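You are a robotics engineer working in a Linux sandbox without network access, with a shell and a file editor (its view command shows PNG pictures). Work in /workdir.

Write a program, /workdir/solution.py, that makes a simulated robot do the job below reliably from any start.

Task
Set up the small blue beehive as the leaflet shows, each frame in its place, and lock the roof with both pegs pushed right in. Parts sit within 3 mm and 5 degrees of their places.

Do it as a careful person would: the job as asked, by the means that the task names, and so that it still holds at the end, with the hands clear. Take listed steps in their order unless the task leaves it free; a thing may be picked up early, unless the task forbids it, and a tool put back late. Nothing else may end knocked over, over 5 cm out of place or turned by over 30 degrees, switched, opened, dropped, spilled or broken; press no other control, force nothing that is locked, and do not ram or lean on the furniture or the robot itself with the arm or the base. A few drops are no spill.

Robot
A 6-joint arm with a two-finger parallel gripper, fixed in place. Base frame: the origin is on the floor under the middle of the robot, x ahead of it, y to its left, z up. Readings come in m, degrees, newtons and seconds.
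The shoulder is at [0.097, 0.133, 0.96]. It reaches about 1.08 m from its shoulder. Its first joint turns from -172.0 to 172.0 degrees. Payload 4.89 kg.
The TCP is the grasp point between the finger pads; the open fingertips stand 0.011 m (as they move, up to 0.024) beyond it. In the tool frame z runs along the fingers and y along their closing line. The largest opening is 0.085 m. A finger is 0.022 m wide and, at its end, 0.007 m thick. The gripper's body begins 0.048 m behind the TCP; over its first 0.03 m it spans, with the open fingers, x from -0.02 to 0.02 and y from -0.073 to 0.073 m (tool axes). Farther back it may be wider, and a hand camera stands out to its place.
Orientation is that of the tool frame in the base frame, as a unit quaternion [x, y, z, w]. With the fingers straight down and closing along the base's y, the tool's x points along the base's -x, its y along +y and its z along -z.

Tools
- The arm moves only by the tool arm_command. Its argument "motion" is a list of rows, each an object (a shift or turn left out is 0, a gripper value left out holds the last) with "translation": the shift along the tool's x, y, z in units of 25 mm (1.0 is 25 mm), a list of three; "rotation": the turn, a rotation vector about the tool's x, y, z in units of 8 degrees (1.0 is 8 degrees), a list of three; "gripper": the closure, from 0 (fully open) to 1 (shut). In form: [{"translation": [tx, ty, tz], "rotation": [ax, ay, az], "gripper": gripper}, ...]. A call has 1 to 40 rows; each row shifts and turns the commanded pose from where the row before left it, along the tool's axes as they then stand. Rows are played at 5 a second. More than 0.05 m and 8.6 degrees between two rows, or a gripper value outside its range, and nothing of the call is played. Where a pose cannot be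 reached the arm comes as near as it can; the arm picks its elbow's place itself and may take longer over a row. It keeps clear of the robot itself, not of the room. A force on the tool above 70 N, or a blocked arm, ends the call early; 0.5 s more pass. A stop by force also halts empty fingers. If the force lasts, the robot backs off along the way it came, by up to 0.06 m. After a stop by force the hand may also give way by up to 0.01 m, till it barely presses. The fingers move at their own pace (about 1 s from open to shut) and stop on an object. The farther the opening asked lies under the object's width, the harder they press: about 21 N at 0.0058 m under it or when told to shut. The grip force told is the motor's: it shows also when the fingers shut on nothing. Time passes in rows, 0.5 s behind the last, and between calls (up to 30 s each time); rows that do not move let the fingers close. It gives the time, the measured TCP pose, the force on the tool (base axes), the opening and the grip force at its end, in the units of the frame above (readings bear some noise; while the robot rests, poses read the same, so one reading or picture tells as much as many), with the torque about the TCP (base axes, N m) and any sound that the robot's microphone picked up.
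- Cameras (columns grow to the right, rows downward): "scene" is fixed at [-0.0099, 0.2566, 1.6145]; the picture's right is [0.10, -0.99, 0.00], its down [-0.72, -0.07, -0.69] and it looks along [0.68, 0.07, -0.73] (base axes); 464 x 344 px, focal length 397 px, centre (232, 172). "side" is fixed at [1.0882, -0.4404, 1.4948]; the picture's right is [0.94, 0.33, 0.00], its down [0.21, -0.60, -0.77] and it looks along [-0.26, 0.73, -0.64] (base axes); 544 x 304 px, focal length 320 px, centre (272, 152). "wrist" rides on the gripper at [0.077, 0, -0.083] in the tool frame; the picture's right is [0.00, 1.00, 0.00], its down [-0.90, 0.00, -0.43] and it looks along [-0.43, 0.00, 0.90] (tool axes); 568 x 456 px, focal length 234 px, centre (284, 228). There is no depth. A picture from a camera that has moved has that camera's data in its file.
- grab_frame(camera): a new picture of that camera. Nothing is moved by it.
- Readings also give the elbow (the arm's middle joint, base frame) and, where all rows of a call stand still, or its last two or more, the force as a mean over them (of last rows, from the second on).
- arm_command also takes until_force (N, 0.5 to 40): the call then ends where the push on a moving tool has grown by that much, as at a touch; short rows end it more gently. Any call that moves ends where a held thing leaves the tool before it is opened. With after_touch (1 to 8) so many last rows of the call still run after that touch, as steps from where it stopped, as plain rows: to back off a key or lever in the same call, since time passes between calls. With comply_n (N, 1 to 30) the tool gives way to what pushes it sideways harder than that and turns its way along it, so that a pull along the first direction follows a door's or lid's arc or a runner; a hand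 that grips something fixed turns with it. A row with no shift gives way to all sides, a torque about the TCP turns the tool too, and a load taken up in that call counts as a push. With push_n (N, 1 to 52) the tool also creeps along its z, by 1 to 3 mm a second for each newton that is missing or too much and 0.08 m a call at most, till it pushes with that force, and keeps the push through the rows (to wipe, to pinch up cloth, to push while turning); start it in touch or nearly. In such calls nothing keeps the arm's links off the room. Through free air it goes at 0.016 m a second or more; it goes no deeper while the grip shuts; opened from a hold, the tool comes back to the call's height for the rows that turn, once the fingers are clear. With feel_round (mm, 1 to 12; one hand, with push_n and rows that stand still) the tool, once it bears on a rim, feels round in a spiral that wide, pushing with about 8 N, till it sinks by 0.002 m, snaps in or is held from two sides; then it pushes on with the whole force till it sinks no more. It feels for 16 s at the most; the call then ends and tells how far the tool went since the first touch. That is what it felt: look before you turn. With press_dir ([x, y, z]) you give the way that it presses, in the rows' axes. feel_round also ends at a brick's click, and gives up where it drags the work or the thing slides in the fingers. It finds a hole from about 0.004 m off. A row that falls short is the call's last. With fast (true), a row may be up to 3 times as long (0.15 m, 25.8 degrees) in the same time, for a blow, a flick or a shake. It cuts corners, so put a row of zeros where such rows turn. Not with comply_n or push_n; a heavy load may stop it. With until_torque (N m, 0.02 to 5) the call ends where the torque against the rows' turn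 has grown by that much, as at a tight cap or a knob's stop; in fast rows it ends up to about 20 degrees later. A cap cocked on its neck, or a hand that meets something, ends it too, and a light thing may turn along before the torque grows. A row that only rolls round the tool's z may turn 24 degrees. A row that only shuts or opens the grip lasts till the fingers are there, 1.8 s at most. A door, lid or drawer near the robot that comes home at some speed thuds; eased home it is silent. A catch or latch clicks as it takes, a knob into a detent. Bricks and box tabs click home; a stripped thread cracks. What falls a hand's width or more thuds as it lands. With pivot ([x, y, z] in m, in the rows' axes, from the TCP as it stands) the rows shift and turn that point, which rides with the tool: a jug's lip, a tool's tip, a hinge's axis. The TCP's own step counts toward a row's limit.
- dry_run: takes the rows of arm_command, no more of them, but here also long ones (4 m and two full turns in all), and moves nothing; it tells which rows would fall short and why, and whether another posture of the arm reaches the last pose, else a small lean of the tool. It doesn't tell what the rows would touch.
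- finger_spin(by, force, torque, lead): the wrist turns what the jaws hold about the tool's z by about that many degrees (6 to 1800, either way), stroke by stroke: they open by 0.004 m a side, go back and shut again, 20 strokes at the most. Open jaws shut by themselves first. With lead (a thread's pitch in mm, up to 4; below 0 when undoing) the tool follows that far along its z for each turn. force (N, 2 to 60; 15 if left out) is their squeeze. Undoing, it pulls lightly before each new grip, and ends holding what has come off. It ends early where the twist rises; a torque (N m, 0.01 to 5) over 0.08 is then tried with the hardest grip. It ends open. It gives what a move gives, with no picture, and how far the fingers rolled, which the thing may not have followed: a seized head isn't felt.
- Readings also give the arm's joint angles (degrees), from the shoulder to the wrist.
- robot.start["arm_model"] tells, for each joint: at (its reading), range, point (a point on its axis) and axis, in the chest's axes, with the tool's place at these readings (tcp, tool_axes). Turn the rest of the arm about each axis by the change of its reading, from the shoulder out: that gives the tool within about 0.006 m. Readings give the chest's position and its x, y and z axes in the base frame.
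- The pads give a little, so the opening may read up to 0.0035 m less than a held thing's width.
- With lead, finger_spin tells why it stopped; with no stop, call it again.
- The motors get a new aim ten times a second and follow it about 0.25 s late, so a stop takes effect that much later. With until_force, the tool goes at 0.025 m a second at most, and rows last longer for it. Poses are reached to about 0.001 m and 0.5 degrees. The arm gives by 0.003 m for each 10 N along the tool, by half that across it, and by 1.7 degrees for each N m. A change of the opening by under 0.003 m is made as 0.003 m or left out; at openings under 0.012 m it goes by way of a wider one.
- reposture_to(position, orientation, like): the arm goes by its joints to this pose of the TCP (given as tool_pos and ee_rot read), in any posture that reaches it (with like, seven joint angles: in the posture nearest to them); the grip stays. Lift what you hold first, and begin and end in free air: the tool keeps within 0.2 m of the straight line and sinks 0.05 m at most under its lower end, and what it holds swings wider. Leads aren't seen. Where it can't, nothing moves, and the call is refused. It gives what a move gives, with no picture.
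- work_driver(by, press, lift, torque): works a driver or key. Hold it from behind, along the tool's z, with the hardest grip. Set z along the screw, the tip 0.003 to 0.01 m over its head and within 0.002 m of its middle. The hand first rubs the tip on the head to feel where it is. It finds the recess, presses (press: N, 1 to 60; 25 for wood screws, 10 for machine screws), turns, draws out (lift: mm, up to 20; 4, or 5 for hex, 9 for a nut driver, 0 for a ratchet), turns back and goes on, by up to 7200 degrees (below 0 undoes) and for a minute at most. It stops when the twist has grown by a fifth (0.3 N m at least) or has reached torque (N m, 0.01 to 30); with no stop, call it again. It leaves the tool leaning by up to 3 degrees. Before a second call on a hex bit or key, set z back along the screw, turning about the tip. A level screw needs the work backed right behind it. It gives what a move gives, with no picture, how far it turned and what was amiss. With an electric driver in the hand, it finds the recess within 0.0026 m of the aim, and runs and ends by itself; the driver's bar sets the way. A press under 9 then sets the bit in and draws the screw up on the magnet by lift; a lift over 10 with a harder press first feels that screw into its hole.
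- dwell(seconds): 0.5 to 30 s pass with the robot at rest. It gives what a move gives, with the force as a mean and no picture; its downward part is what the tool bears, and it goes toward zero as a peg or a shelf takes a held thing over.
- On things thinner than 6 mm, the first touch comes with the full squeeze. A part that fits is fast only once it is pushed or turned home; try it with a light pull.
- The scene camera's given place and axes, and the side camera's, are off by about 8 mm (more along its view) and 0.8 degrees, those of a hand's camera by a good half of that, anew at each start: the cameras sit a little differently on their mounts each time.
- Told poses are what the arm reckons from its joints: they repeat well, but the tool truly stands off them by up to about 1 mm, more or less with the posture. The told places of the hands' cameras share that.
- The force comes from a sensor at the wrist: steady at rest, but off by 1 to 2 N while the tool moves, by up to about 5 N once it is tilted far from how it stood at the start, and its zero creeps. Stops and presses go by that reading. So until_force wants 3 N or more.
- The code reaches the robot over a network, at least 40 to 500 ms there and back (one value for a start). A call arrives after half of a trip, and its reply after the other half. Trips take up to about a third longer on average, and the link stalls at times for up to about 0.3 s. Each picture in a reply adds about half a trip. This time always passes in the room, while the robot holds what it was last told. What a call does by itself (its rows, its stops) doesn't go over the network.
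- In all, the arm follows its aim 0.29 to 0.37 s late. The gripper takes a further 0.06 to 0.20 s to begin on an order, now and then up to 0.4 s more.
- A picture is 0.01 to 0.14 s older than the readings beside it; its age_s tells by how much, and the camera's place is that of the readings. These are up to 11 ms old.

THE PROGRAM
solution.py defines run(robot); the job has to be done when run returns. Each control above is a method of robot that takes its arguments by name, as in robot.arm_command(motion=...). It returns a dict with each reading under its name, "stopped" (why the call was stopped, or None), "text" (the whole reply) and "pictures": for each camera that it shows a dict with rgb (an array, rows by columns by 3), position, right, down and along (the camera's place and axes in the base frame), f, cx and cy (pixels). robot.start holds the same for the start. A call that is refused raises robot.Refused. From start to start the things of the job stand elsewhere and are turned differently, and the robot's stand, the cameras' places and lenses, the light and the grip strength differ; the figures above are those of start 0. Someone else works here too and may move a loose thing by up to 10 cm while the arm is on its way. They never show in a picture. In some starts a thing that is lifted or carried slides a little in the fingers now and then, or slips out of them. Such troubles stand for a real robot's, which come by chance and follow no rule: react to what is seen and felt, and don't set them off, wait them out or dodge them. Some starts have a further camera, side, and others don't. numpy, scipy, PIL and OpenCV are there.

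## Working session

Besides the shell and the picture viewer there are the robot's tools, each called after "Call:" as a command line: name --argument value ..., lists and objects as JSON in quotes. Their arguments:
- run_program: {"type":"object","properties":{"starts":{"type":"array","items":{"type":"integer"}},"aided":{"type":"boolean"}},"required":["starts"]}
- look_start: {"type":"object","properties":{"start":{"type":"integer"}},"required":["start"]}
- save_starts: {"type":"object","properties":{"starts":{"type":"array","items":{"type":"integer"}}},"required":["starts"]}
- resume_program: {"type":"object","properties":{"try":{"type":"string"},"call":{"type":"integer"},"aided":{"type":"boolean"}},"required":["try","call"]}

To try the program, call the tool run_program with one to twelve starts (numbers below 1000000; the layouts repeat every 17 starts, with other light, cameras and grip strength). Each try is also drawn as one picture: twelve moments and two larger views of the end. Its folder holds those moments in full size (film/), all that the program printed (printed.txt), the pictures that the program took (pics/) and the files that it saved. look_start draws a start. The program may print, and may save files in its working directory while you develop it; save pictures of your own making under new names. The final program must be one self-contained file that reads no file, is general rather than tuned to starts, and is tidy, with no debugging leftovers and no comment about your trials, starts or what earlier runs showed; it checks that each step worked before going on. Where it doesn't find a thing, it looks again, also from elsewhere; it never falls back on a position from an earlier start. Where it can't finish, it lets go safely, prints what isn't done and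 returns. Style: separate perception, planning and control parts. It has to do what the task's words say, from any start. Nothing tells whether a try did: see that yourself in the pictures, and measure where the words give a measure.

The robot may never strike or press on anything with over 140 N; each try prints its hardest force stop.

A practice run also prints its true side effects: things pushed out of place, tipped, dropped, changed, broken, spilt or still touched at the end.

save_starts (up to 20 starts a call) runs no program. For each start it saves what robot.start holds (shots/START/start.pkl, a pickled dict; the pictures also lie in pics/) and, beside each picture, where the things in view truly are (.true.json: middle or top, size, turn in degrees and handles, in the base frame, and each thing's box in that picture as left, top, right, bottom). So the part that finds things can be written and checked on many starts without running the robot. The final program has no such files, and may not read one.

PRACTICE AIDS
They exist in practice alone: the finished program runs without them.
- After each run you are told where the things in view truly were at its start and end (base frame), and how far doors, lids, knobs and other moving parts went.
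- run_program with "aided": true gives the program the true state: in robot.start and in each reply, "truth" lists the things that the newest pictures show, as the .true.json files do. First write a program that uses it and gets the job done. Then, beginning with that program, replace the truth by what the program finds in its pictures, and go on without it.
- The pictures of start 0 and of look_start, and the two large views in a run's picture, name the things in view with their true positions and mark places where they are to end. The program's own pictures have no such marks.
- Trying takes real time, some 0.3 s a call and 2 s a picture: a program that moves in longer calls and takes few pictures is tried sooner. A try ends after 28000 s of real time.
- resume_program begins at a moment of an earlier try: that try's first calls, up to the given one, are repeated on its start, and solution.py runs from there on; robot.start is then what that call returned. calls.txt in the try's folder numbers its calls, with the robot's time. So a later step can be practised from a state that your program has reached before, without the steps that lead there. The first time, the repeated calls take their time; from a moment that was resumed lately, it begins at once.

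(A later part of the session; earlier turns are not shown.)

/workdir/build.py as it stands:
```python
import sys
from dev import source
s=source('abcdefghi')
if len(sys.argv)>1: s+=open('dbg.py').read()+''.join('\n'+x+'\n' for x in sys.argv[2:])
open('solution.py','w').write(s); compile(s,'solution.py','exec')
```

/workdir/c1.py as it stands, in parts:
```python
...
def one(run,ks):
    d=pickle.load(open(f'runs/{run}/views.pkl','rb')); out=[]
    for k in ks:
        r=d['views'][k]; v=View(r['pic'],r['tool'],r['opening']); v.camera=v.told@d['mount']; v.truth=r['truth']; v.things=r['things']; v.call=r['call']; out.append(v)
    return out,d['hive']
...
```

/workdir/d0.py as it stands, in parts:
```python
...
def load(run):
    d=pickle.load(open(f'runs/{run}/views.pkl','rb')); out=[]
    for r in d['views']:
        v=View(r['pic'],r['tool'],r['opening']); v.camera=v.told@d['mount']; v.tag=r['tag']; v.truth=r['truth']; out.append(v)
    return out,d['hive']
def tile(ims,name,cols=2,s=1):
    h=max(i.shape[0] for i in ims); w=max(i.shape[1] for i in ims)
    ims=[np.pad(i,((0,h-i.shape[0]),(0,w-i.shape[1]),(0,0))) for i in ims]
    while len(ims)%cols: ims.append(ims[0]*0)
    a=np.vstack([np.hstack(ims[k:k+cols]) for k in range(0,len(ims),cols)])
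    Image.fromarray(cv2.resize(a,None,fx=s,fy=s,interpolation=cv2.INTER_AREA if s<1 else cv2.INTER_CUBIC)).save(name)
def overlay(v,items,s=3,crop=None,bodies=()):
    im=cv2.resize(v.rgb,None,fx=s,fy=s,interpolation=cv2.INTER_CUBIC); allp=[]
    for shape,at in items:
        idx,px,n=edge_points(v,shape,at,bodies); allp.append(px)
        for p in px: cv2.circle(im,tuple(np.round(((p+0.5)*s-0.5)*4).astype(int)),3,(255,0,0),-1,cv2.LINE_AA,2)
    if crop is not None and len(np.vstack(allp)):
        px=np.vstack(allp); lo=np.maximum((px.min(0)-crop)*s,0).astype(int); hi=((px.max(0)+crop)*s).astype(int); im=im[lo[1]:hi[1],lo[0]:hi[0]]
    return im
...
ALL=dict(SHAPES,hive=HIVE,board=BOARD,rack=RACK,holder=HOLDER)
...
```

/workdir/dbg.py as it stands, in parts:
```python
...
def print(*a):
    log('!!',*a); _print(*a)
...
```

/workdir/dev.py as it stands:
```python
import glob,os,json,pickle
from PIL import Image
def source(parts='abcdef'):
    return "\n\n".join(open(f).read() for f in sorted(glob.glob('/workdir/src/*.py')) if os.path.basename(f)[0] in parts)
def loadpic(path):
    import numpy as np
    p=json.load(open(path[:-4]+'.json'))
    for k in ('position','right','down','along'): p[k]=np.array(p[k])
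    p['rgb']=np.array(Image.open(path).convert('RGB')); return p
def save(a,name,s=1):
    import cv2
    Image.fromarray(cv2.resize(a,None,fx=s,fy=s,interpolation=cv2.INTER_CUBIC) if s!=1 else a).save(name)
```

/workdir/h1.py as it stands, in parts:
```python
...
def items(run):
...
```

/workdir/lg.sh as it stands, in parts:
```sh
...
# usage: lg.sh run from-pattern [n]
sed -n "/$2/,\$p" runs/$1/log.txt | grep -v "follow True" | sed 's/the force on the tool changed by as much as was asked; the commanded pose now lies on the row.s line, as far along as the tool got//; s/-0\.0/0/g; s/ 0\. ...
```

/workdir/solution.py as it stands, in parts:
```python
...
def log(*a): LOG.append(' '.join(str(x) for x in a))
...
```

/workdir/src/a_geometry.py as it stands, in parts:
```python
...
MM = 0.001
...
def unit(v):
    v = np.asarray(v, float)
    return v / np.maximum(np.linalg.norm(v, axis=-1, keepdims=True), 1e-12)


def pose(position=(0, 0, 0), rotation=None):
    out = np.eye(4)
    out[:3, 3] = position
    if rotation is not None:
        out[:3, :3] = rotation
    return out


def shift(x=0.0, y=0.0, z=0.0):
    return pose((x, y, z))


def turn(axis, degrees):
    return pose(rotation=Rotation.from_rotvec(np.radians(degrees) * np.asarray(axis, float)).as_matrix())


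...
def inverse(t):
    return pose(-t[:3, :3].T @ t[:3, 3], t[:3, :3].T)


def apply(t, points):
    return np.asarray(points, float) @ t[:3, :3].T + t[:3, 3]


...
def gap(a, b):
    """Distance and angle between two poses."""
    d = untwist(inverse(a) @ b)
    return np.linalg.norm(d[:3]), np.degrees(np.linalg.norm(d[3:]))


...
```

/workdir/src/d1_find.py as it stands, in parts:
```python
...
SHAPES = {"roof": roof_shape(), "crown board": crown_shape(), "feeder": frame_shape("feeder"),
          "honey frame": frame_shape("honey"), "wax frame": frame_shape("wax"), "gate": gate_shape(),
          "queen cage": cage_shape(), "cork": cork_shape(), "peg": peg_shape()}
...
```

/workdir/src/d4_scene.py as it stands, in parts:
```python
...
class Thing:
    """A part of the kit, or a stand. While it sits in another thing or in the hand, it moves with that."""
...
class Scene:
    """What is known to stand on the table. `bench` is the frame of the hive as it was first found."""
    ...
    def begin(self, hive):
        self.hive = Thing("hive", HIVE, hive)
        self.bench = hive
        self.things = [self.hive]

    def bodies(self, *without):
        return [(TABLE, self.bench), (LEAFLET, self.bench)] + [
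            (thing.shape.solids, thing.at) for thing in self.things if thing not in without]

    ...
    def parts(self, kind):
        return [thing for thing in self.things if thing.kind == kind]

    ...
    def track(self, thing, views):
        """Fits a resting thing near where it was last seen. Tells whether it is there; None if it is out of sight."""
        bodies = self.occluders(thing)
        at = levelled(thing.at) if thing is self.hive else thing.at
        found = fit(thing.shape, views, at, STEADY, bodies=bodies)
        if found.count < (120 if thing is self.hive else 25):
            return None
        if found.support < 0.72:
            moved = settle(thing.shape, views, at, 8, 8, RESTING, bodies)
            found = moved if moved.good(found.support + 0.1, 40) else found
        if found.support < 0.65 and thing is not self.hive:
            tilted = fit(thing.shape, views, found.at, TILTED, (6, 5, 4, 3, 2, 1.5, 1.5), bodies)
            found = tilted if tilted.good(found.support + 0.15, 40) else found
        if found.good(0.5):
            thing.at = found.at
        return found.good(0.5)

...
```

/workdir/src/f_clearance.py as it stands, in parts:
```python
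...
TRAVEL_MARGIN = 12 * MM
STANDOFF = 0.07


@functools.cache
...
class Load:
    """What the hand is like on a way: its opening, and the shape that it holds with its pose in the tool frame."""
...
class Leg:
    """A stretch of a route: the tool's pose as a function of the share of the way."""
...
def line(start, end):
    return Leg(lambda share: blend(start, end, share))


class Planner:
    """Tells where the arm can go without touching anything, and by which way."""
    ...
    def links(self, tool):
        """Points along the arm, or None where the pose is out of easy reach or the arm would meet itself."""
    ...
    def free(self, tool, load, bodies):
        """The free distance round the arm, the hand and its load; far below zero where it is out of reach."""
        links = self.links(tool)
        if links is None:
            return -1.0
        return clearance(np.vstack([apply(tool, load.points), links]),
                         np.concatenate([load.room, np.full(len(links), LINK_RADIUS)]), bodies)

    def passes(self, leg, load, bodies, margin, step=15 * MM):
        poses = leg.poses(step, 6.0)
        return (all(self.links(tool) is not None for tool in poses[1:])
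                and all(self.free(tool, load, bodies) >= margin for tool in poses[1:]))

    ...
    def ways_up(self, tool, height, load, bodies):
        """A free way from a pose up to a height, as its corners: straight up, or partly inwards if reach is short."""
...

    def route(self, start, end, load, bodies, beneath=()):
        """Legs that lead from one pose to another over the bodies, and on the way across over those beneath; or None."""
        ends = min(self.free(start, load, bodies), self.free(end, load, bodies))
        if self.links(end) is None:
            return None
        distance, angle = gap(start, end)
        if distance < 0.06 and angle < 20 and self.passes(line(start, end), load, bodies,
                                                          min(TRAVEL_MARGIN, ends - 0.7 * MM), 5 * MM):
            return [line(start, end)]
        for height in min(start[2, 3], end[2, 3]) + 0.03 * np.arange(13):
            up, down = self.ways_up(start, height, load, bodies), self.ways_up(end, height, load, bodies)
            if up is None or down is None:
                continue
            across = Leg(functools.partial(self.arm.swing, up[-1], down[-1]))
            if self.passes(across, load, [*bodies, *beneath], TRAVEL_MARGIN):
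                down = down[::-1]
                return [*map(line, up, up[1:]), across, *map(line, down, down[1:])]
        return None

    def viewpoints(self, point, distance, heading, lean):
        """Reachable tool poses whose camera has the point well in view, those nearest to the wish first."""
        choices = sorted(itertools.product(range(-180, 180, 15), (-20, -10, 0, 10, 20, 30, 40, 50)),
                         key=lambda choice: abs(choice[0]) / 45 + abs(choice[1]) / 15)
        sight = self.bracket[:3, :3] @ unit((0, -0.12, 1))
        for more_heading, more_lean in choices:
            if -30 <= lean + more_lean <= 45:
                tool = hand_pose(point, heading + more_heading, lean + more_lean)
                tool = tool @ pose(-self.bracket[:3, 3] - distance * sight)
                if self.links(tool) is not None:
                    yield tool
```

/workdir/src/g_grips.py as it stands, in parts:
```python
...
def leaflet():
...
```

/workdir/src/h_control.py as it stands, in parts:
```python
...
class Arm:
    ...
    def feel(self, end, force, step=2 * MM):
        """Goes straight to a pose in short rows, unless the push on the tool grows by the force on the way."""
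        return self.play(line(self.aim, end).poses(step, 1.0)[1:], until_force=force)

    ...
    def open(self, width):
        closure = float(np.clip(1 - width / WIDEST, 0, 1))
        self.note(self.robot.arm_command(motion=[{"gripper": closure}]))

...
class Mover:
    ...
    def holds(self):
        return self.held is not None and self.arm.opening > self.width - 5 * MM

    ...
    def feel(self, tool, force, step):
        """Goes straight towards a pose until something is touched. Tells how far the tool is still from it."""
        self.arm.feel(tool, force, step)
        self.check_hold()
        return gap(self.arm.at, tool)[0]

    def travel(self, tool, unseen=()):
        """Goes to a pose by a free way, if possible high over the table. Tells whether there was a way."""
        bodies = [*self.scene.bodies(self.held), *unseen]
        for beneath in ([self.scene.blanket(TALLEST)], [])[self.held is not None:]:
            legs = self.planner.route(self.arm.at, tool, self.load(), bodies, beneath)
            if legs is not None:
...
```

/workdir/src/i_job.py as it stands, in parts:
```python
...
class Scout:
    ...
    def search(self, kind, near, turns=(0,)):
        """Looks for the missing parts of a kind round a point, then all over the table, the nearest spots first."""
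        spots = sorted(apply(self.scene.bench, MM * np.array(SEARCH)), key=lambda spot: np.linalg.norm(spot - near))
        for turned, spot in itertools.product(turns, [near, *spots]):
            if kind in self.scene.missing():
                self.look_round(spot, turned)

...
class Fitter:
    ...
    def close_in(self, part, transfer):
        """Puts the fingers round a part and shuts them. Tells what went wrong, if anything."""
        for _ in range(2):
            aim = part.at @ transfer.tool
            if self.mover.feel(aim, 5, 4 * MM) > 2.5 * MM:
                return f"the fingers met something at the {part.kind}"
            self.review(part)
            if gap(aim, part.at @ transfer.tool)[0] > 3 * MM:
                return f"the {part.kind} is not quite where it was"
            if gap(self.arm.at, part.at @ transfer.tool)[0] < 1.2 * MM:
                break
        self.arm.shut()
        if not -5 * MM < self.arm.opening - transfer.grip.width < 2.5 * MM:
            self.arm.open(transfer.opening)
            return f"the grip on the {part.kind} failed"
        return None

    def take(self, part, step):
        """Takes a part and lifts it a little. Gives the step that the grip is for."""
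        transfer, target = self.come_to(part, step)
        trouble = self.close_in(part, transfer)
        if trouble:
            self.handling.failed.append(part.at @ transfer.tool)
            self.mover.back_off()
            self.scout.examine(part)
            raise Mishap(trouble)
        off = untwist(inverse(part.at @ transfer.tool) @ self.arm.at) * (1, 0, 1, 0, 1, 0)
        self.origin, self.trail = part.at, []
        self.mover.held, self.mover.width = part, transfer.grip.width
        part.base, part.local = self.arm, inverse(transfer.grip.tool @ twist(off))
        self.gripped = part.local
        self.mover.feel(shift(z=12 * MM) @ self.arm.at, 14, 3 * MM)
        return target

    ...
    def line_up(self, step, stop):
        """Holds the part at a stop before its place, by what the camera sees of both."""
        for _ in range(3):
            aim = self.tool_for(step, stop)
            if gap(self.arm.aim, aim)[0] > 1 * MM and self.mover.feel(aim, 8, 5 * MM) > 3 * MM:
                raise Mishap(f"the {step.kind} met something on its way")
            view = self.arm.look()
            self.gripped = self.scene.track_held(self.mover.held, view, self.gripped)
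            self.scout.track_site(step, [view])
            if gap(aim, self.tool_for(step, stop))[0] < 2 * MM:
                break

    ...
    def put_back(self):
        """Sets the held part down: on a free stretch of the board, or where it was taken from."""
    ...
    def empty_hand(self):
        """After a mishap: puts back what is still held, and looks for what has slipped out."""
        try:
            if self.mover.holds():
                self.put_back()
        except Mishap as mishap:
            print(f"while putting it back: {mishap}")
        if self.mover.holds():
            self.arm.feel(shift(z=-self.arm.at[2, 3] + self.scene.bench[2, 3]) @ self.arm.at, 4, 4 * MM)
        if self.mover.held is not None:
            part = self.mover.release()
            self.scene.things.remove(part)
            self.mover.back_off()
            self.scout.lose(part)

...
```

View /workdir/runs/018_start26/film.png

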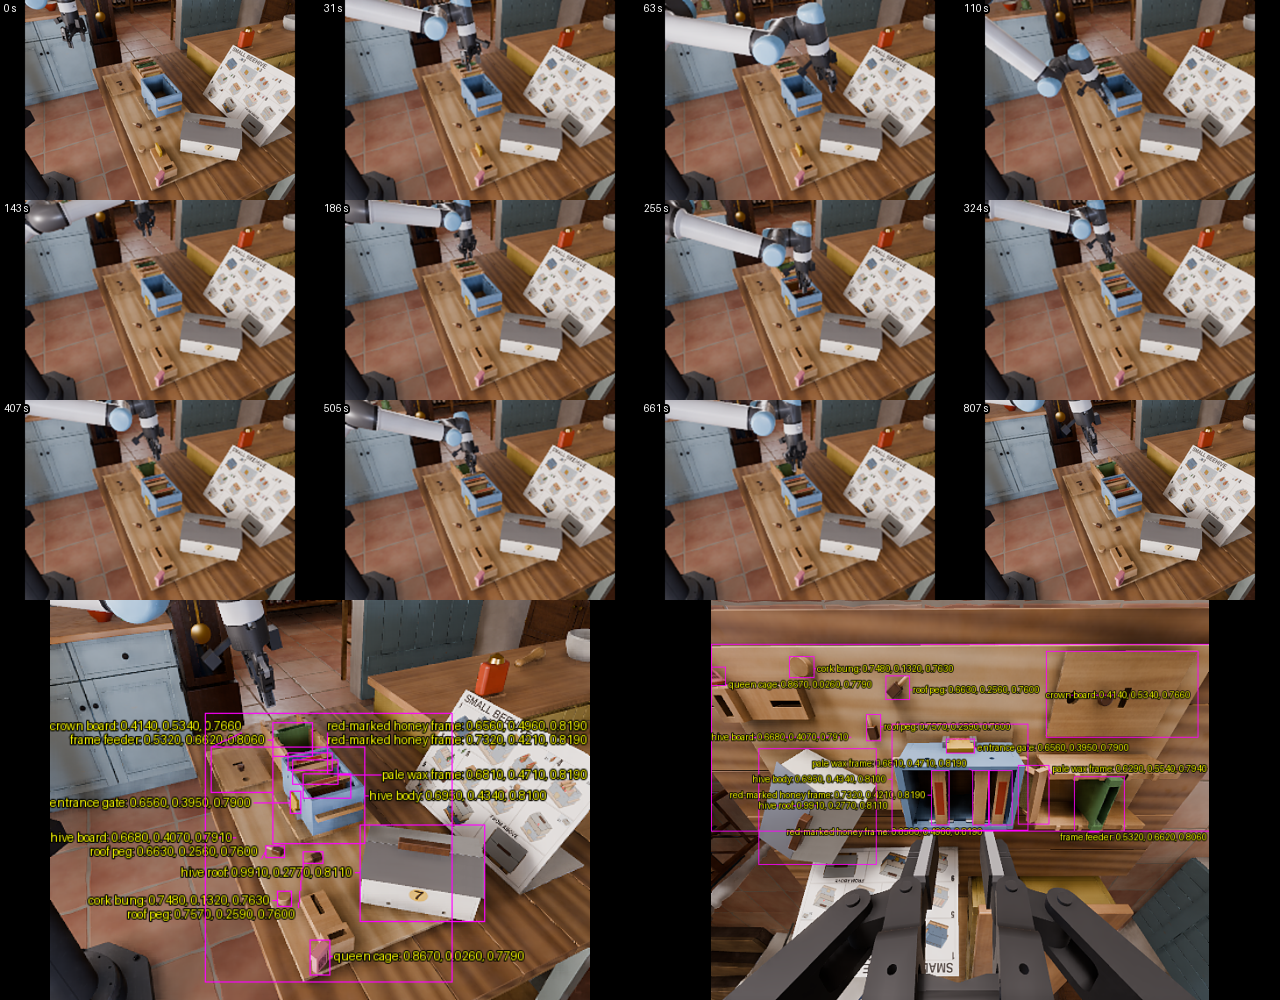

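```bash
cd /workdir && f() { sed -n "$2p" runs/$1/log.txt | sed 's/the force on the tool changed by as much as was asked; the commanded pose now lies on the row.s line, as far along as the tool got//; s/-0\.0/0/g; s/ 0\.0/ 0/g;s/\[0\.0/[0/g' | cut -c1-200; echo ---; }; f 018_start26 69,74;  f 018_start26 94,98; f 018_start26 119,133; for r in 29 31 32 33 36; do n=$(grep -n "!!" runs/018_start$r/log.txt | grep -v "not where it was\|set up" | head -1 | cut -d: -f1); f 018_start$r $((n-9)),$((n+3)); done
```

```text
== wax frame in slot 2 #116 t=257
   plan wax frame in slot 2 z1.0 cost 0.4 w22 open36 at [-183.1 30.1 97.2 0 0 0]
   track wax frame v[44] True d=[0.2 0 -0.2 0 0 0.1] 1.00/109
   #121 feel True left=[-1.9 1.0 -1.8 0.1 0 0.2] F=[ 0.6 -0.6  0.5] M=[09 0.12 0.  ]
   refit wax frame v[45, 46, 47] True d=[0.1 0 -0.3 0 0 -0.1] 0.93/549 0.91/547 0.42/519 0.42/519 0.91/547 0.91/547
!! wax frame in slot 2: the fingers met something at the wax frame
---
   plan wax frame in slot 3 z1.0 cost 0.9 w22 open36 at [-182.8 30.1 96.7 0 0 0]
   track wax frame v[54] True d=[-0.2 0.1 0 0 0 0.2] 0.98/109
   #153 feel True left=[0.1 1.3 0.5 0 0 0.2] F=[ 0.1 -1.2  0.6] M=[0.15 04 03]
   track wax frame v[55] True d=[0.4 -0.2 -0.1 0 0 -0.2] 0.99/109
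   gone feeder v55 0.25/132
---
   plan wax frame in slot 3 z1.0 cost 0.7 w22 open36 at [-151.8 24.4 79.1 -0.3 -28.1 2.1]
   track wax frame v[78] True d=[-0.2 0.2 0.3 -0.2 0 -0.3] 0.98/105
   #212 feel True left=[0.3 0.8 1.4 0 0.1 0.1] F=[ 0.6 -0.4  1.2] M=[ 0.12  0.21 02]
   track wax frame v[79] True d=[0.2 -0.3 -0.3 0 0 0] 0.91/114
   #214 feel True left=[0.6 0.5 1.1 0 0.1 0.1] F=[ 0.9 -0.5  0.8] M=[ 0.12  0.2  02]
   track wax frame v[80] True d=[-0.1 -0.1 0.2 0 0 0] 0.94/114
   #216 shut 22.0
   #217 feel True left=[0.7 -0.1 0.3 0 0 0] F=[ 1.1 -1.   0.3] M=[ 0.19  0.24 05]
!! wax frame in slot 3: there is no way for the wax frame
   recover held=wax frame holds=True part [-132.   25.   54.]
   track_held wax frame v81 firm d=[0.6 0.2 0.1 0 0 0.3] 0.62/93 0.92/93 0.92/93 0.92/93 0.92/93 0.92/93 0.92/93 0.89/101 0.89/101
   #222 stopped=stopped in row 20:  F=[ 0.4 -0.8  1.3] M=[0.21 0.15 04] w=0.022 {}
   #222 feel False left=[0.9 3.4 5.5 -0.3 0.3 0.1] F=[ 0.4 -0.8  1.3] M=[0.21 0.15 04]
   track wax frame v[82] True d=[0.2 0.8 0 0 0 0] 0.98/102
   let_go False off=[0.2 0.8 0 0 0 0]
---
   track_held crown board v61 firm d=[0.1 0 0 0 0 0] 0.85/291 0.84/293 0.66/287 0.41/296
   track hive v[61] True d=[0 0 0.1 0 0 0] 0.98/177
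   #183 stopped=stopped in row 12:  F=[-0.1 -0.2  0.7] M=[04 -0.1   0.  ] w=0.0199 {}
   #183 feel False left=[0.1 -0.7 8.2 0.1 -0.1 0] F=[-0.1 -0.2  0.7] M=[04 -0.1   0.  ]
   track hive v[62] True d=[0.3 -0.1 0.1 0 0 -0.1] 0.97/175
   track_placed crown board v[62] True d=[-0.5 1.7 2.5 2.2 0.2 -0.1] 0.97/343
   track hive v[62, 63, 64, 65] True d=[0 0.2 0.1 0 0 0] 0.87/943
   track_placed crown board v[62, 63, 64, 65] True d=[-0.2 0 0 -0.1 -0.1 0.1] 0.92/1404
   refit crown board v[66, 67, 68] True d=[-0.1 0 -0.1 0 0 -0.1] 0.90/1047 0.90/1047 0.95/86 0.95/86 0.71/1049 0.90/1047
!! crown board on the hive: the crown board does not sit right
== crown board on the hive #198 t=400
   track hive v[69, 70, 71] True d=[-0.2 0 -0.3 0 0 0] 0.83/809
   track_placed gate v[69, 70, 71] True d=[0 -1.0 1.2 0.6 -0.3 -0.2] 0.89/188 0.79/131 0.82/133 0.83/158 0.80/116
---
   track_held roof v83 firm d=[-0.2 -0.4 0.1 -0.1 0 0.2] 0.91/191 0.93/188 0.93/188 0.31/193
   track hive v[83] None d=[0 0 0 0 0 0] 00/0
   #250 stopped=stopped in row 19:  F=[ 0.   0.3 -2.2] M=[ 01  05 01] w=0.016 {}
   #250 feel False left=[-1.2 0.1 6.5 0 0.1 0] F=[ 0.   0.3 -2.2] M=[ 01  05 01]
   track hive v[84, 85] True d=[-0.8 0.1 -0.2 0 0 0.2] 0.88/266
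   track_placed roof v[84, 85] True d=[1.8 0.2 0.5 -0.2 0.7 -0.1] 0.91/549
   track hive v[84, 85, 86, 87, 88] True d=[0.3 -0.1 -0.1 0 0 -0.1] 0.79/481
   track_placed roof v[84, 85, 86, 87, 88] True d=[0.5 0.1 0.3 0.2 -0.5 0.1] 0.91/1513
   refit roof v[89, 90, 91] True d=[-0.1 -0.1 0 0 0 0] 0.92/884 0.95/884
!! roof on the hive: the roof does not sit right
== roof on the hive #267 t=538
   track hive v[92, 93, 94] True d=[0.4 -0.4 -0.1 0 0 -0.1] 0.85/468
   track_placed crown board v[92, 93, 94] None d=[0 0 0 0 0 0] 00/0
---
   track_placed roof v[88, 89] True d=[1.5 -1.2 0.6 0 0.2 -0.2] 0.95/553
   let_go True off=[1.5 -1.2 0.6 0 0.2 -0.2]
== left peg in #258 t=584
   plan left peg in z1.0 cost 2.2 w16 open30 at [89.1 -170.9 7.5 0 0 128.1]
   track peg v[90] True d=[-0.9 9.3 -8.6 7.0 3.7 -0.9] 0.48/94 0.51/94 0.62/94 0.60/95 0.80/75
   plan None
   refit peg v[91, 92, 93] False d=[0 0 0 0 0 0] 0.18/278 0.44/144
   stray peg v[94, 95, 96, 97, 98] near [  83. -177.] [  90. -170.    8.] tilt 0
   refit peg v[94, 95, 96, 97, 98, 99, 100, 101] True d=[0 -0.2 -0.4 0 0 -1.3] 0.79/1027 0.78/932 0.50/932 0.78/931 0.50/932 0.77/931 0.78/931 0.78/944 0.50/932
!! left peg in: the hand cannot get at the peg
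== left peg in #283 t=676
   plan left peg in z1.0 cost 0.2 w16 open30 at [191.3 -109.3 7.2 0 0 29.2]
   track peg v[102] True d=[0.7 0.2 0 0 0 1.3] 0.84/91
---
   track hive v[75, 76] True d=[-0.2 -0.2 -0.2 0 0 0.1] 0.81/275
   track_placed roof v[75, 76] True d=[0.6 -0.2 0.1 -0.2 -0.1 -0.4] 0.93/616
   let_go True off=[0.6 -0.2 0.1 -0.2 -0.1 -0.4]
== left peg in #229 t=536
   plan peg on the board z1.0 cost 0.7 w16 open30 at [54.9 -158.0 8.0 0 0 -154.5]
   track peg v[77] True d=[-0.1 0.7 0 0 0 0] 0.91/116
   #234 stopped=stopped in row 9:  F=[-1.1  0.4 -0.5] M=[-0.11 -0.12  01] w=0.0297 {}
   #234 feel False left=[0.6 1.1 47.5 -0.1 0.3 -0.1] F=[-1.1  0.4 -0.5] M=[-0.11 -0.12  01]
   refit peg v[78, 79, 80] True d=[-0.2 -0.8 -0.2 0 0 0.1] 0.87/392 0.89/390 0.43/381 0.89/390 0.42/381 0.89/390 0.89/390 0.89/390 0.42/381
!! left peg in: the fingers met something at the peg
== left peg in #241 t=572
   plan left peg in z1.0 cost 0.1 w16 open30 at [186.0 -202.5 8.0 0 0 9.2]
   track peg v[81] True d=[0.1 1.1 0 0 0 0.2] 0.89/91
---
   #273 stopped=stopped in row 19:  F=[-1.5 -0.9  0.6] M=[ 0.14 -0.24  07] w=0.0159 {}
   #273 feel False left=[-1.8 -1.3 5.8 0 0.2 -0.1] F=[-1.5 -0.9  0.6] M=[ 0.14 -0.24  07]
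   track peg v[93] True d=[0.8 0.6 -0.1 0 0 -1.1] 0.80/116
   let_go False off=[0.8 0.6 -0.1 0 0 -1.1]
== left peg in #276 t=666
   plan left peg in z1.0 cost 0.1 w16 open30 at [62.0 -164.3 6.8 0 0 -46.1]
   plan left peg in z1.0 cost 3.1 w16 open30 at [62.0 -164.3 6.8 0 0 -46.1]
   plan peg on the board z1.0 cost 0.7 w16 open30 at [62.0 -164.3 6.8 0 0 -46.1]
   refit peg v[94, 95, 96] True d=[-0.1 0.7 0.3 0 0 -0.2] 0.87/393 0.84/384 0.45/383 0.84/386 0.45/383 0.84/384 0.85/389 0.85/390 0.46/383
!! left peg in: the hand cannot get at the peg
== left peg in #282 t=698
   plan left peg in z1.0 cost 0.3 w16 open30 at [185.1 -139.8 7.7 0 0 48.7]
   track peg v[97] True d=[0 0.3 0 0 0 -0.6] 0.88/92
---
```

```bash
cd /workdir && cat d0.py | sed -n 9,80p; cat c1.py
```

```text
    return out,d['hive']
def tile(ims,name,cols=2,s=1):
    h=max(i.shape[0] for i in ims); w=max(i.shape[1] for i in ims)
    ims=[np.pad(i,((0,h-i.shape[0]),(0,w-i.shape[1]),(0,0))) for i in ims]
    while len(ims)%cols: ims.append(ims[0]*0)
    a=np.vstack([np.hstack(ims[k:k+cols]) for k in range(0,len(ims),cols)])
    Image.fromarray(cv2.resize(a,None,fx=s,fy=s,interpolation=cv2.INTER_AREA if s<1 else cv2.INTER_CUBIC)).save(name)
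def overlay(v,items,s=3,crop=None,bodies=()):
    im=cv2.resize(v.rgb,None,fx=s,fy=s,interpolation=cv2.INTER_CUBIC); allp=[]
    for shape,at in items:
        idx,px,n=edge_points(v,shape,at,bodies); allp.append(px)
        for p in px: cv2.circle(im,tuple(np.round(((p+0.5)*s-0.5)*4).astype(int)),3,(255,0,0),-1,cv2.LINE_AA,2)
    if crop is not None and len(np.vstack(allp)):
        px=np.vstack(allp); lo=np.maximum((px.min(0)-crop)*s,0).astype(int); hi=((px.max(0)+crop)*s).astype(int); im=im[lo[1]:hi[1],lo[0]:hi[0]]
    return im
def show6(t): d=untwist(t); return np.r_[d[:3]*1000,np.degrees(d[3:])]
RUNS=[f'009_start{k}' for k in (0,2,3,5,6,9,11,14,16)]
NAMES={'red-marked honey frame':'honey','pale wax frame':'wax','frame feeder':'feeder','entrance gate':'gate','crown board':'crown','queen cage':'cage','cork bung':'cork','hive roof':'roof','roof peg':'peg','hive body':'hive'}
def truth_pose(o):
    n=NAMES.get(o['name']); c=flat_pose(*o['centre'],o['yaw'])
    if n in('honey','wax','feeder'): return c@shift(z=0.0425)
    if n=='gate': return c@shift(z=-0.026)
    if n=='crown': return c@shift(z=-0.0145)
    if n=='cage': return c@turn(Y,o['tilt'])@shift(z=-0.027)
    if n=='cork': return c@shift(z=-0.0115)
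    if n=='roof': return c@shift(z=-0.059)
    if n=='peg': return c@shift(y=0.0015)
    if n=='hive': return c@shift(0,0.0165,-0.058)
def truths(vs):
    d={}
    for v in vs:
        for o in v.truth or []:
            if o['name'] in NAMES: d[(o['name'],tuple(o['centre']))]=o
    return [(NAMES[o['name']],truth_pose(o),o) for o in d.values()]
def loadrun(run):
    d=pickle.load(open(f'runs/{run}/views.pkl','rb')); out=[]
    for r in d['views']:
        v=View(r['pic'],r['tool'],r['opening']); v.camera=v.told@d['mount']; v.truth=r['truth']; v.things=r['things']; v.call=r['call']; out.append(v)
    return out,d['hive']
ALL=dict(SHAPES,hive=HIVE,board=BOARD,rack=RACK,holder=HOLDER)
def edge_report(shape,items,reach=2.5):
    acc={}
    for v,at,bodies in items:
        idx,px,n=edge_points(v,shape,at,bodies)
        if len(idx)<3: continue
        e=shape.edges[idx]; miss,clear=nearest_edges(v,px,n,e,reach); cr=crowded(px,n,e)
        terms=motion_terms(v,apply(at,shape.points[idx]),n)@at[:3,:3]*MM
        for k in np.unique(e):
            m=(e==k)&(clear>0.4)&~cr
            if m.sum()>=2: acc.setdefault(k,[]).append((terms[m],miss[m]))
    for k,l in sorted(acc.items()):
        if shape.kinds[shape.edges==k][0]==2: continue
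        A=np.vstack([a for a,b in l]); b=np.concatenate([b for a,b in l]); w0=np.concatenate([np.full(len(b),1/len(b)) for a,b in l]); x=np.zeros(3)
        for it in range(8):
            w=w0/(1+((b-A@x)/0.5)**2); N=A.T@(A*w[:,None])/0.3**2+np.eye(3)/9; x=np.linalg.solve(N,A.T@(w*b)/0.3**2)
        p=shape.points[shape.edges==k].mean(0)*1000; t=shape.tangents[shape.edges==k][0]
        print(f'{k:3d} {shape.tags[k]:8s} dir {"xyz"[np.abs(t).argmax()]} at',p,'->',p+x,'sd',np.sqrt(np.diag(np.linalg.inv(N))),len(l),'rms %.2f'%np.median(np.abs(b-A@x)))
KIND={'red-marked honey frame':'honey frame','pale wax frame':'wax frame','frame feeder':'feeder','entrance gate':'gate','crown board':'crown board','queen cage':'queen cage','cork bung':'cork','hive roof':'roof','roof peg':'peg','hive body':'hive'}
def truth_of(v,kind,near):
    os_=[o for o in v.truth or [] if KIND.get(o['name'])==kind]
    return min(os_,key=lambda o:np.linalg.norm(np.array(o['centre'])-near),default=None)
def believed(vs,k,kind,near=None):
    """pose of the thing after view k was used (the one nearest to the tool)"""
    v=vs[min(k+1,len(vs)-1)]; near=vs[k].tool[:3,3] if near is None else near
    return min((at for n,at in v.things if n==kind),key=lambda at:np.linalg.norm(at[:3,3]-near))
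def crop(v,point,half=60,s=4,items=(),bodies=()):
    im=overlay(v,items,s,bodies=bodies); c=v.project(np.array([point]))[0][0]
    im=np.pad(im,((half*s,)*2,(half*s,)*2,(0,0))); x,y=(np.clip(c,0,(v.width,v.height))*s).astype(int)
    return im[y:y+2*half*s,x:x+2*half*s]
from d0 import *
def one(run,ks):
    d=pickle.load(open(f'runs/{run}/views.pkl','rb')); out=[]
    for k in ks:
        r=d['views'][k]; v=View(r['pic'],r['tool'],r['opening']); v.camera=v.told@d['mount']; v.truth=r['truth']; v.things=r['things']; v.call=r['call']; out.append(v)
    return out,d['hive']
if __name__=='__main__':
    vs,H=one('014_start0',[87,89,90])
    ims=[crop(v,apply(H,(x,-0.08,0.086)),50,4) for v,x in zip(vs,(0.054,0.054,0.0))]
    vs,H=one('014_start9',[77,78,79])
    ims+=[crop(v,apply(H,(0.022,0.258,0.08)),100,2) for v in vs]
    tile(ims,'v/a.png',3)
```

```bash
cd /workdir && cat > c2.py <<'E'
from c1 import *
def scene_from(v,H):
    sc=Scene(); sc.begin(H); sc.things=[]
    for k,at in v.things: sc.things.append(Thing(k,ALL[k],at))
    sc.hive=sc.parts('hive')[0]
    return sc
def planner_of(run):
    import re
    k=int(re.search(r'start(\d+)',run).group(1))
    return Planner(pickle.load(open(f'shots/{k%17}/start.pkl','rb')))
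if __name__=='__main__':
    vs,H=one('018_start33',[77]); v=vs[0]; sc=scene_from(v,H); pl=planner_of('018_start33')
    for d in (0,10,20,25,40,70):
        tool=v.tool@shift(z=d*MM)
        print(d,[(t.kind,round(1000*pl.free(tool,Load(0.03),[(t.shape.solids,t.at)]),1)) for t in sc.things if pl.free(tool,Load(0.03),[(t.shape.solids,t.at)])<0.029], apply(inverse(H),tool[:3,3])*1000, (inverse(H)@tool)[:3,2],(inverse(H)@tool)[:3,0])
    ims=[v.rgb]
    vs,H=one('018_start32',[90]); v=vs[0]
    ims.append(overlay(v,[(SHAPES['peg'],at) for k,at in v.things if k=='peg'],1))
    tile(ims,'v/a.png',2)
E
python c2.py; sed -n 228,238p runs/018_start33/calls.txt | cut -c1-300
```

```text
0 [('roof', np.float64(11.7))] [  46.36 -139.47   96.56] [ 0.03 -0.08 -1.  ] [ 0.43 -0.9   0.09]
10 [('roof', np.float64(9.5))] [  46.71 -140.25   86.6 ] [ 0.03 -0.08 -1.  ] [ 0.43 -0.9   0.09]
20 [('roof', np.float64(9.3))] [  47.06 -141.02   76.64] [ 0.03 -0.08 -1.  ] [ 0.43 -0.9   0.09]
25 [('roof', np.float64(9.6))] [  47.23 -141.41   71.65] [ 0.03 -0.08 -1.  ] [ 0.43 -0.9   0.09]
40 [('roof', np.float64(9.3)), ('peg', np.float64(18.5))] [  47.76 -142.58   56.71] [ 0.03 -0.08 -1.  ] [ 0.43 -0.9   0.09]
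70 [('hive', np.float64(27.0)), ('board', np.float64(3.1)), ('roof', np.float64(9.5)), ('crown board', np.float64(27.2)), ('peg', np.float64(7.3))] [  48.8  -144.91   26.82] [ 0.03 -0.08 -1.  ] [ 0.43 -0.9   0.09]
228 535.8 s arm_command
229 536.1 s grab_frame
230 545.1 s arm_command
231 546.4 s arm_command
232 546.6 s grab_frame
233 548.5 s arm_command
234 550.9 s arm_command
235 553.1 s arm_command
236 557.5 s arm_command
237 557.7 s grab_frame
238 563.7 s arm_command
```

View /workdir/v/a.png

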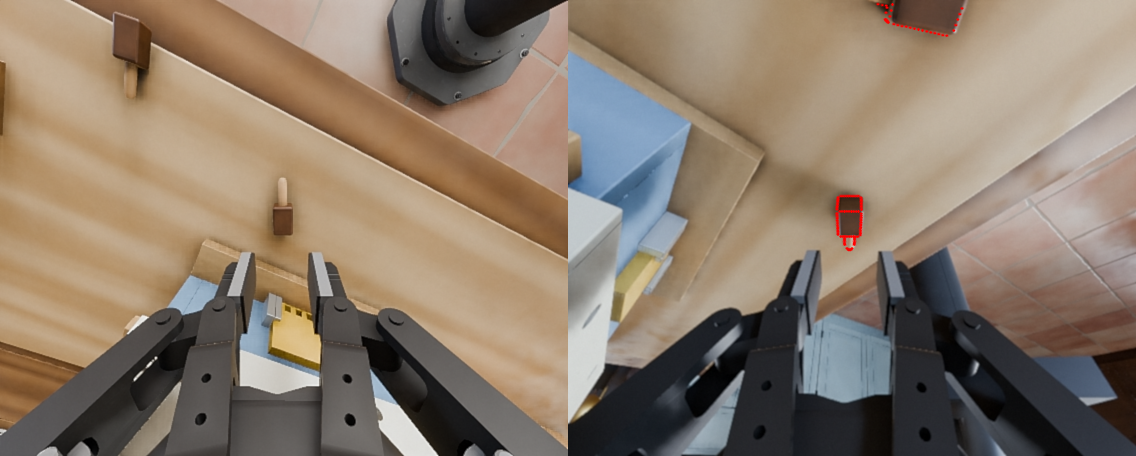

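```bash
cd /workdir && python - <<'E'
s=open('src/f_clearance.py').read()
a=s.index('    def route(self'); b=s.index('    def viewpoints')
s=s[:a]+'''    def way_out(self, tool, load, bodies):
        """A pose, a short straight move from this one, where nothing hangs over the hand and its load; or None."""
        margin = min(TRAVEL_MARGIN / 2, self.free(tool, load, bodies) - 0.7 * MM)
        ways = [unit(turn(Z, angle)[:3, 0] + rise * Z) for rise in (3, 1.5, 0.7, 0.1) for angle in range(0, 360, 30)]
        for distance, way in [(LIFT, Z), *itertools.product((0.015, 0.03, 0.06), ways)]:
            out = pose(distance * way) @ tool
            if (self.passes(line(tool, out), load, bodies, margin, 4 * MM)
                    and self.ways_up(out, out[2, 3] + 0.12, load, bodies)):
                return out
        return None

    def arch(self, start, end, load, bodies, beneath):
        """Legs that lead up from one pose, across over the bodies and those beneath, and down to another; or None."""
        for height in min(start[2, 3], end[2, 3]) + 0.03 * np.arange(13):
            up, down = self.ways_up(start, height, load, bodies), self.ways_up(end, height, load, bodies)
            if up is None or down is None:
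                continue
            across = Leg(functools.partial(self.arm.swing, up[-1], down[-1]))
            if self.passes(across, load, [*bodies, *beneath], TRAVEL_MARGIN):
                down = down[::-1]
                return [*map(line, up, up[1:]), across, *map(line, down, down[1:])]
        return None

    def route(self, start, end, load, bodies, beneath=()):
        """Legs that lead from one pose to another by a free way, or None."""
        if self.links(end) is None:
            return None
        margin = min(TRAVEL_MARGIN, *(self.free(tool, load, bodies) - 0.7 * MM for tool in (start, end)))
        distance, angle = gap(start, end)
        if distance < 0.06 and angle < 20 and self.passes(line(start, end), load, bodies, margin, 5 * MM):
            return [line(start, end)]
        legs = self.arch(start, end, load, bodies, beneath)
        if legs is not None:
            return legs
        first, last = (self.way_out(tool, load, bodies) for tool in (start, end))
        first, last = start if first is None else first, end if last is None else last
        legs = self.arch(first, last, load, bodies, beneath)
        return legs and [line(start, first), *legs, line(last, end)]

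'''+s[b:]
s=s.replace("STANDOFF = 0.07\n","STANDOFF = 0.07\nLIFT = 12 * MM\n")
open('src/f_clearance.py','w').write(s)

s=open('src/h_control.py').read()
s=s.replace('''        return gap(self.arm.at, tool)[0]

''','''        return gap(self.arm.at, tool)[0]

    def reach(self, tool, force, step):
        """Goes straight to a pose, ready for a touch. Tells whether it got there. A single stop may be noise."""
        return any(self.feel(tool, force, step) < 2.5 * MM or not self.arm.stopped for _ in range(2))

''')
open('src/h_control.py','w').write(s)

s=open('src/i_job.py').read()
s=s.replace('''            if self.mover.feel(aim, 5, 4 * MM) > 2.5 * MM:
''','''            if not self.mover.reach(aim, 5, 4 * MM):
''')
s=s.replace('''1 * MM and self.mover.feel(aim, 8, 5 * MM) > 3 * MM:''','''1 * MM and not self.mover.reach(aim, 8, 5 * MM):''')
s=s.replace('''        self.mover.feel(shift(z=12 * MM) @ self.arm.at, 14, 3 * MM)
''','''        out = self.planner.way_out(self.arm.at, self.mover.load(), self.scene.bodies(part))
        self.mover.feel(shift(z=LIFT) @ self.arm.at if out is None else out, 14, 3 * MM)
''')
s=s.replace('''            if self.mover.holds():
                self.put_back()
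''','''            if self.mover.holds():
                self.handling.failed.append(self.origin @ inverse(self.gripped))
                self.put_back()
''')
open('src/i_job.py','w').write(s)

s=open('src/d4_scene.py').read()
s=s.replace("if found.support < 0.65 and thing is not self.hive:","if found.support < 0.65 and thing is not self.hive and thing.shape.radius > 40 * MM:")
open('src/d4_scene.py','w').write(s)
E
cat > t5.py <<'E'
from c2 import *
print({k:round(s.radius*1000) for k,s in SHAPES.items()})
vs,H=one('018_start26',[80]); v=vs[0]; sc=scene_from(v,H); pl=planner_of('018_start26')
part=min(sc.parts('wax frame'),key=lambda p:np.linalg.norm(p.middle-v.tool[:3,3]))
load=Load(0.022,part.shape,inverse(v.tool)@part.at); t=time.time()
print(pl.free(v.tool,load,sc.bodies(part)))
o=pl.way_out(v.tool,load,sc.bodies(part)); print(o is not None and H[:3,:3].T@(o-v.tool)[:3,3]*1000,time.time()-t)
end=H@leaflet()[4].stops[0]@inverse(part.at)@v.tool
print(pl.route(o,end,load,sc.bodies(part)),time.time()-t)
print(pl.route(v.tool,end,load,sc.bodies(part)),time.time()-t)
E
python t5.py
```

```text
{'roof': 146, 'crown board': 122, 'feeder': 74, 'honey frame': 74, 'wax frame': 74, 'gate': 36, 'queen cage': 33, 'cork': 18, 'peg': 25}
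-0.000442251011563477
[-18.35  -4.89  56.92] 2.293426036834717
[<d0.Leg object at 0x7fde2a0edc10>, <d0.Leg object at 0x7fde2a0eebd0>, <d0.Leg object at 0x7fde2a0ed7f0>] 2.4953536987304688
[<d0.Leg object at 0x7fde2a0ee7b0>, <d0.Leg object at 0x7fde2a0ee570>, <d0.Leg object at 0x7fde2a0ee870>, <d0.Leg object at 0x7fde2a0eea50>] 6.574582815170288
```

```bash
cd /workdir && python build.py d "DROPSTEPS=range(12); NDROPS=3; MAXROW=22" "$(cat drop0.py)" && tail -3 solution.py && cat > sm.py <<'E'
"""summary of a run: python sm.py 019"""
import sys,glob,re
for d in sorted(glob.glob(f'runs/{sys.argv[1]}_start*'),key=lambda d:int(d.split('start')[1])):
    try: L=open(d+'/log.txt').read().split('\n')
    except OSError: continue
    if len(sys.argv)>2 and d.split('start')[1] not in sys.argv[2:]: continue
    print('#####',d); on=False
    for i,l in enumerate(L):
        if l.startswith('DROP') or l.startswith('!!'): on=True
        if on and re.search(r'^DROP|^!!|stray|refit|plan |let_go|gone',l):
            l=re.sub(r'v\[(\d+).*?(\d+)\]',r'v\1-\2',l); l=re.sub(r'(\d\.\d\d/\d+ )(\d\.\d\d/\d+ )(.*)',r'\1\2',l); l=re.sub(r'\.\d(?=[ \]])','',l).replace('-0 ','0 ')
            print(i+1,l.strip()[:130])
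        if 'let_go True' in l: on=False
E
```

```text
    self.check_hold()
    raise Mishap('injected drop, still held')
Mover.follow=_follow2
```

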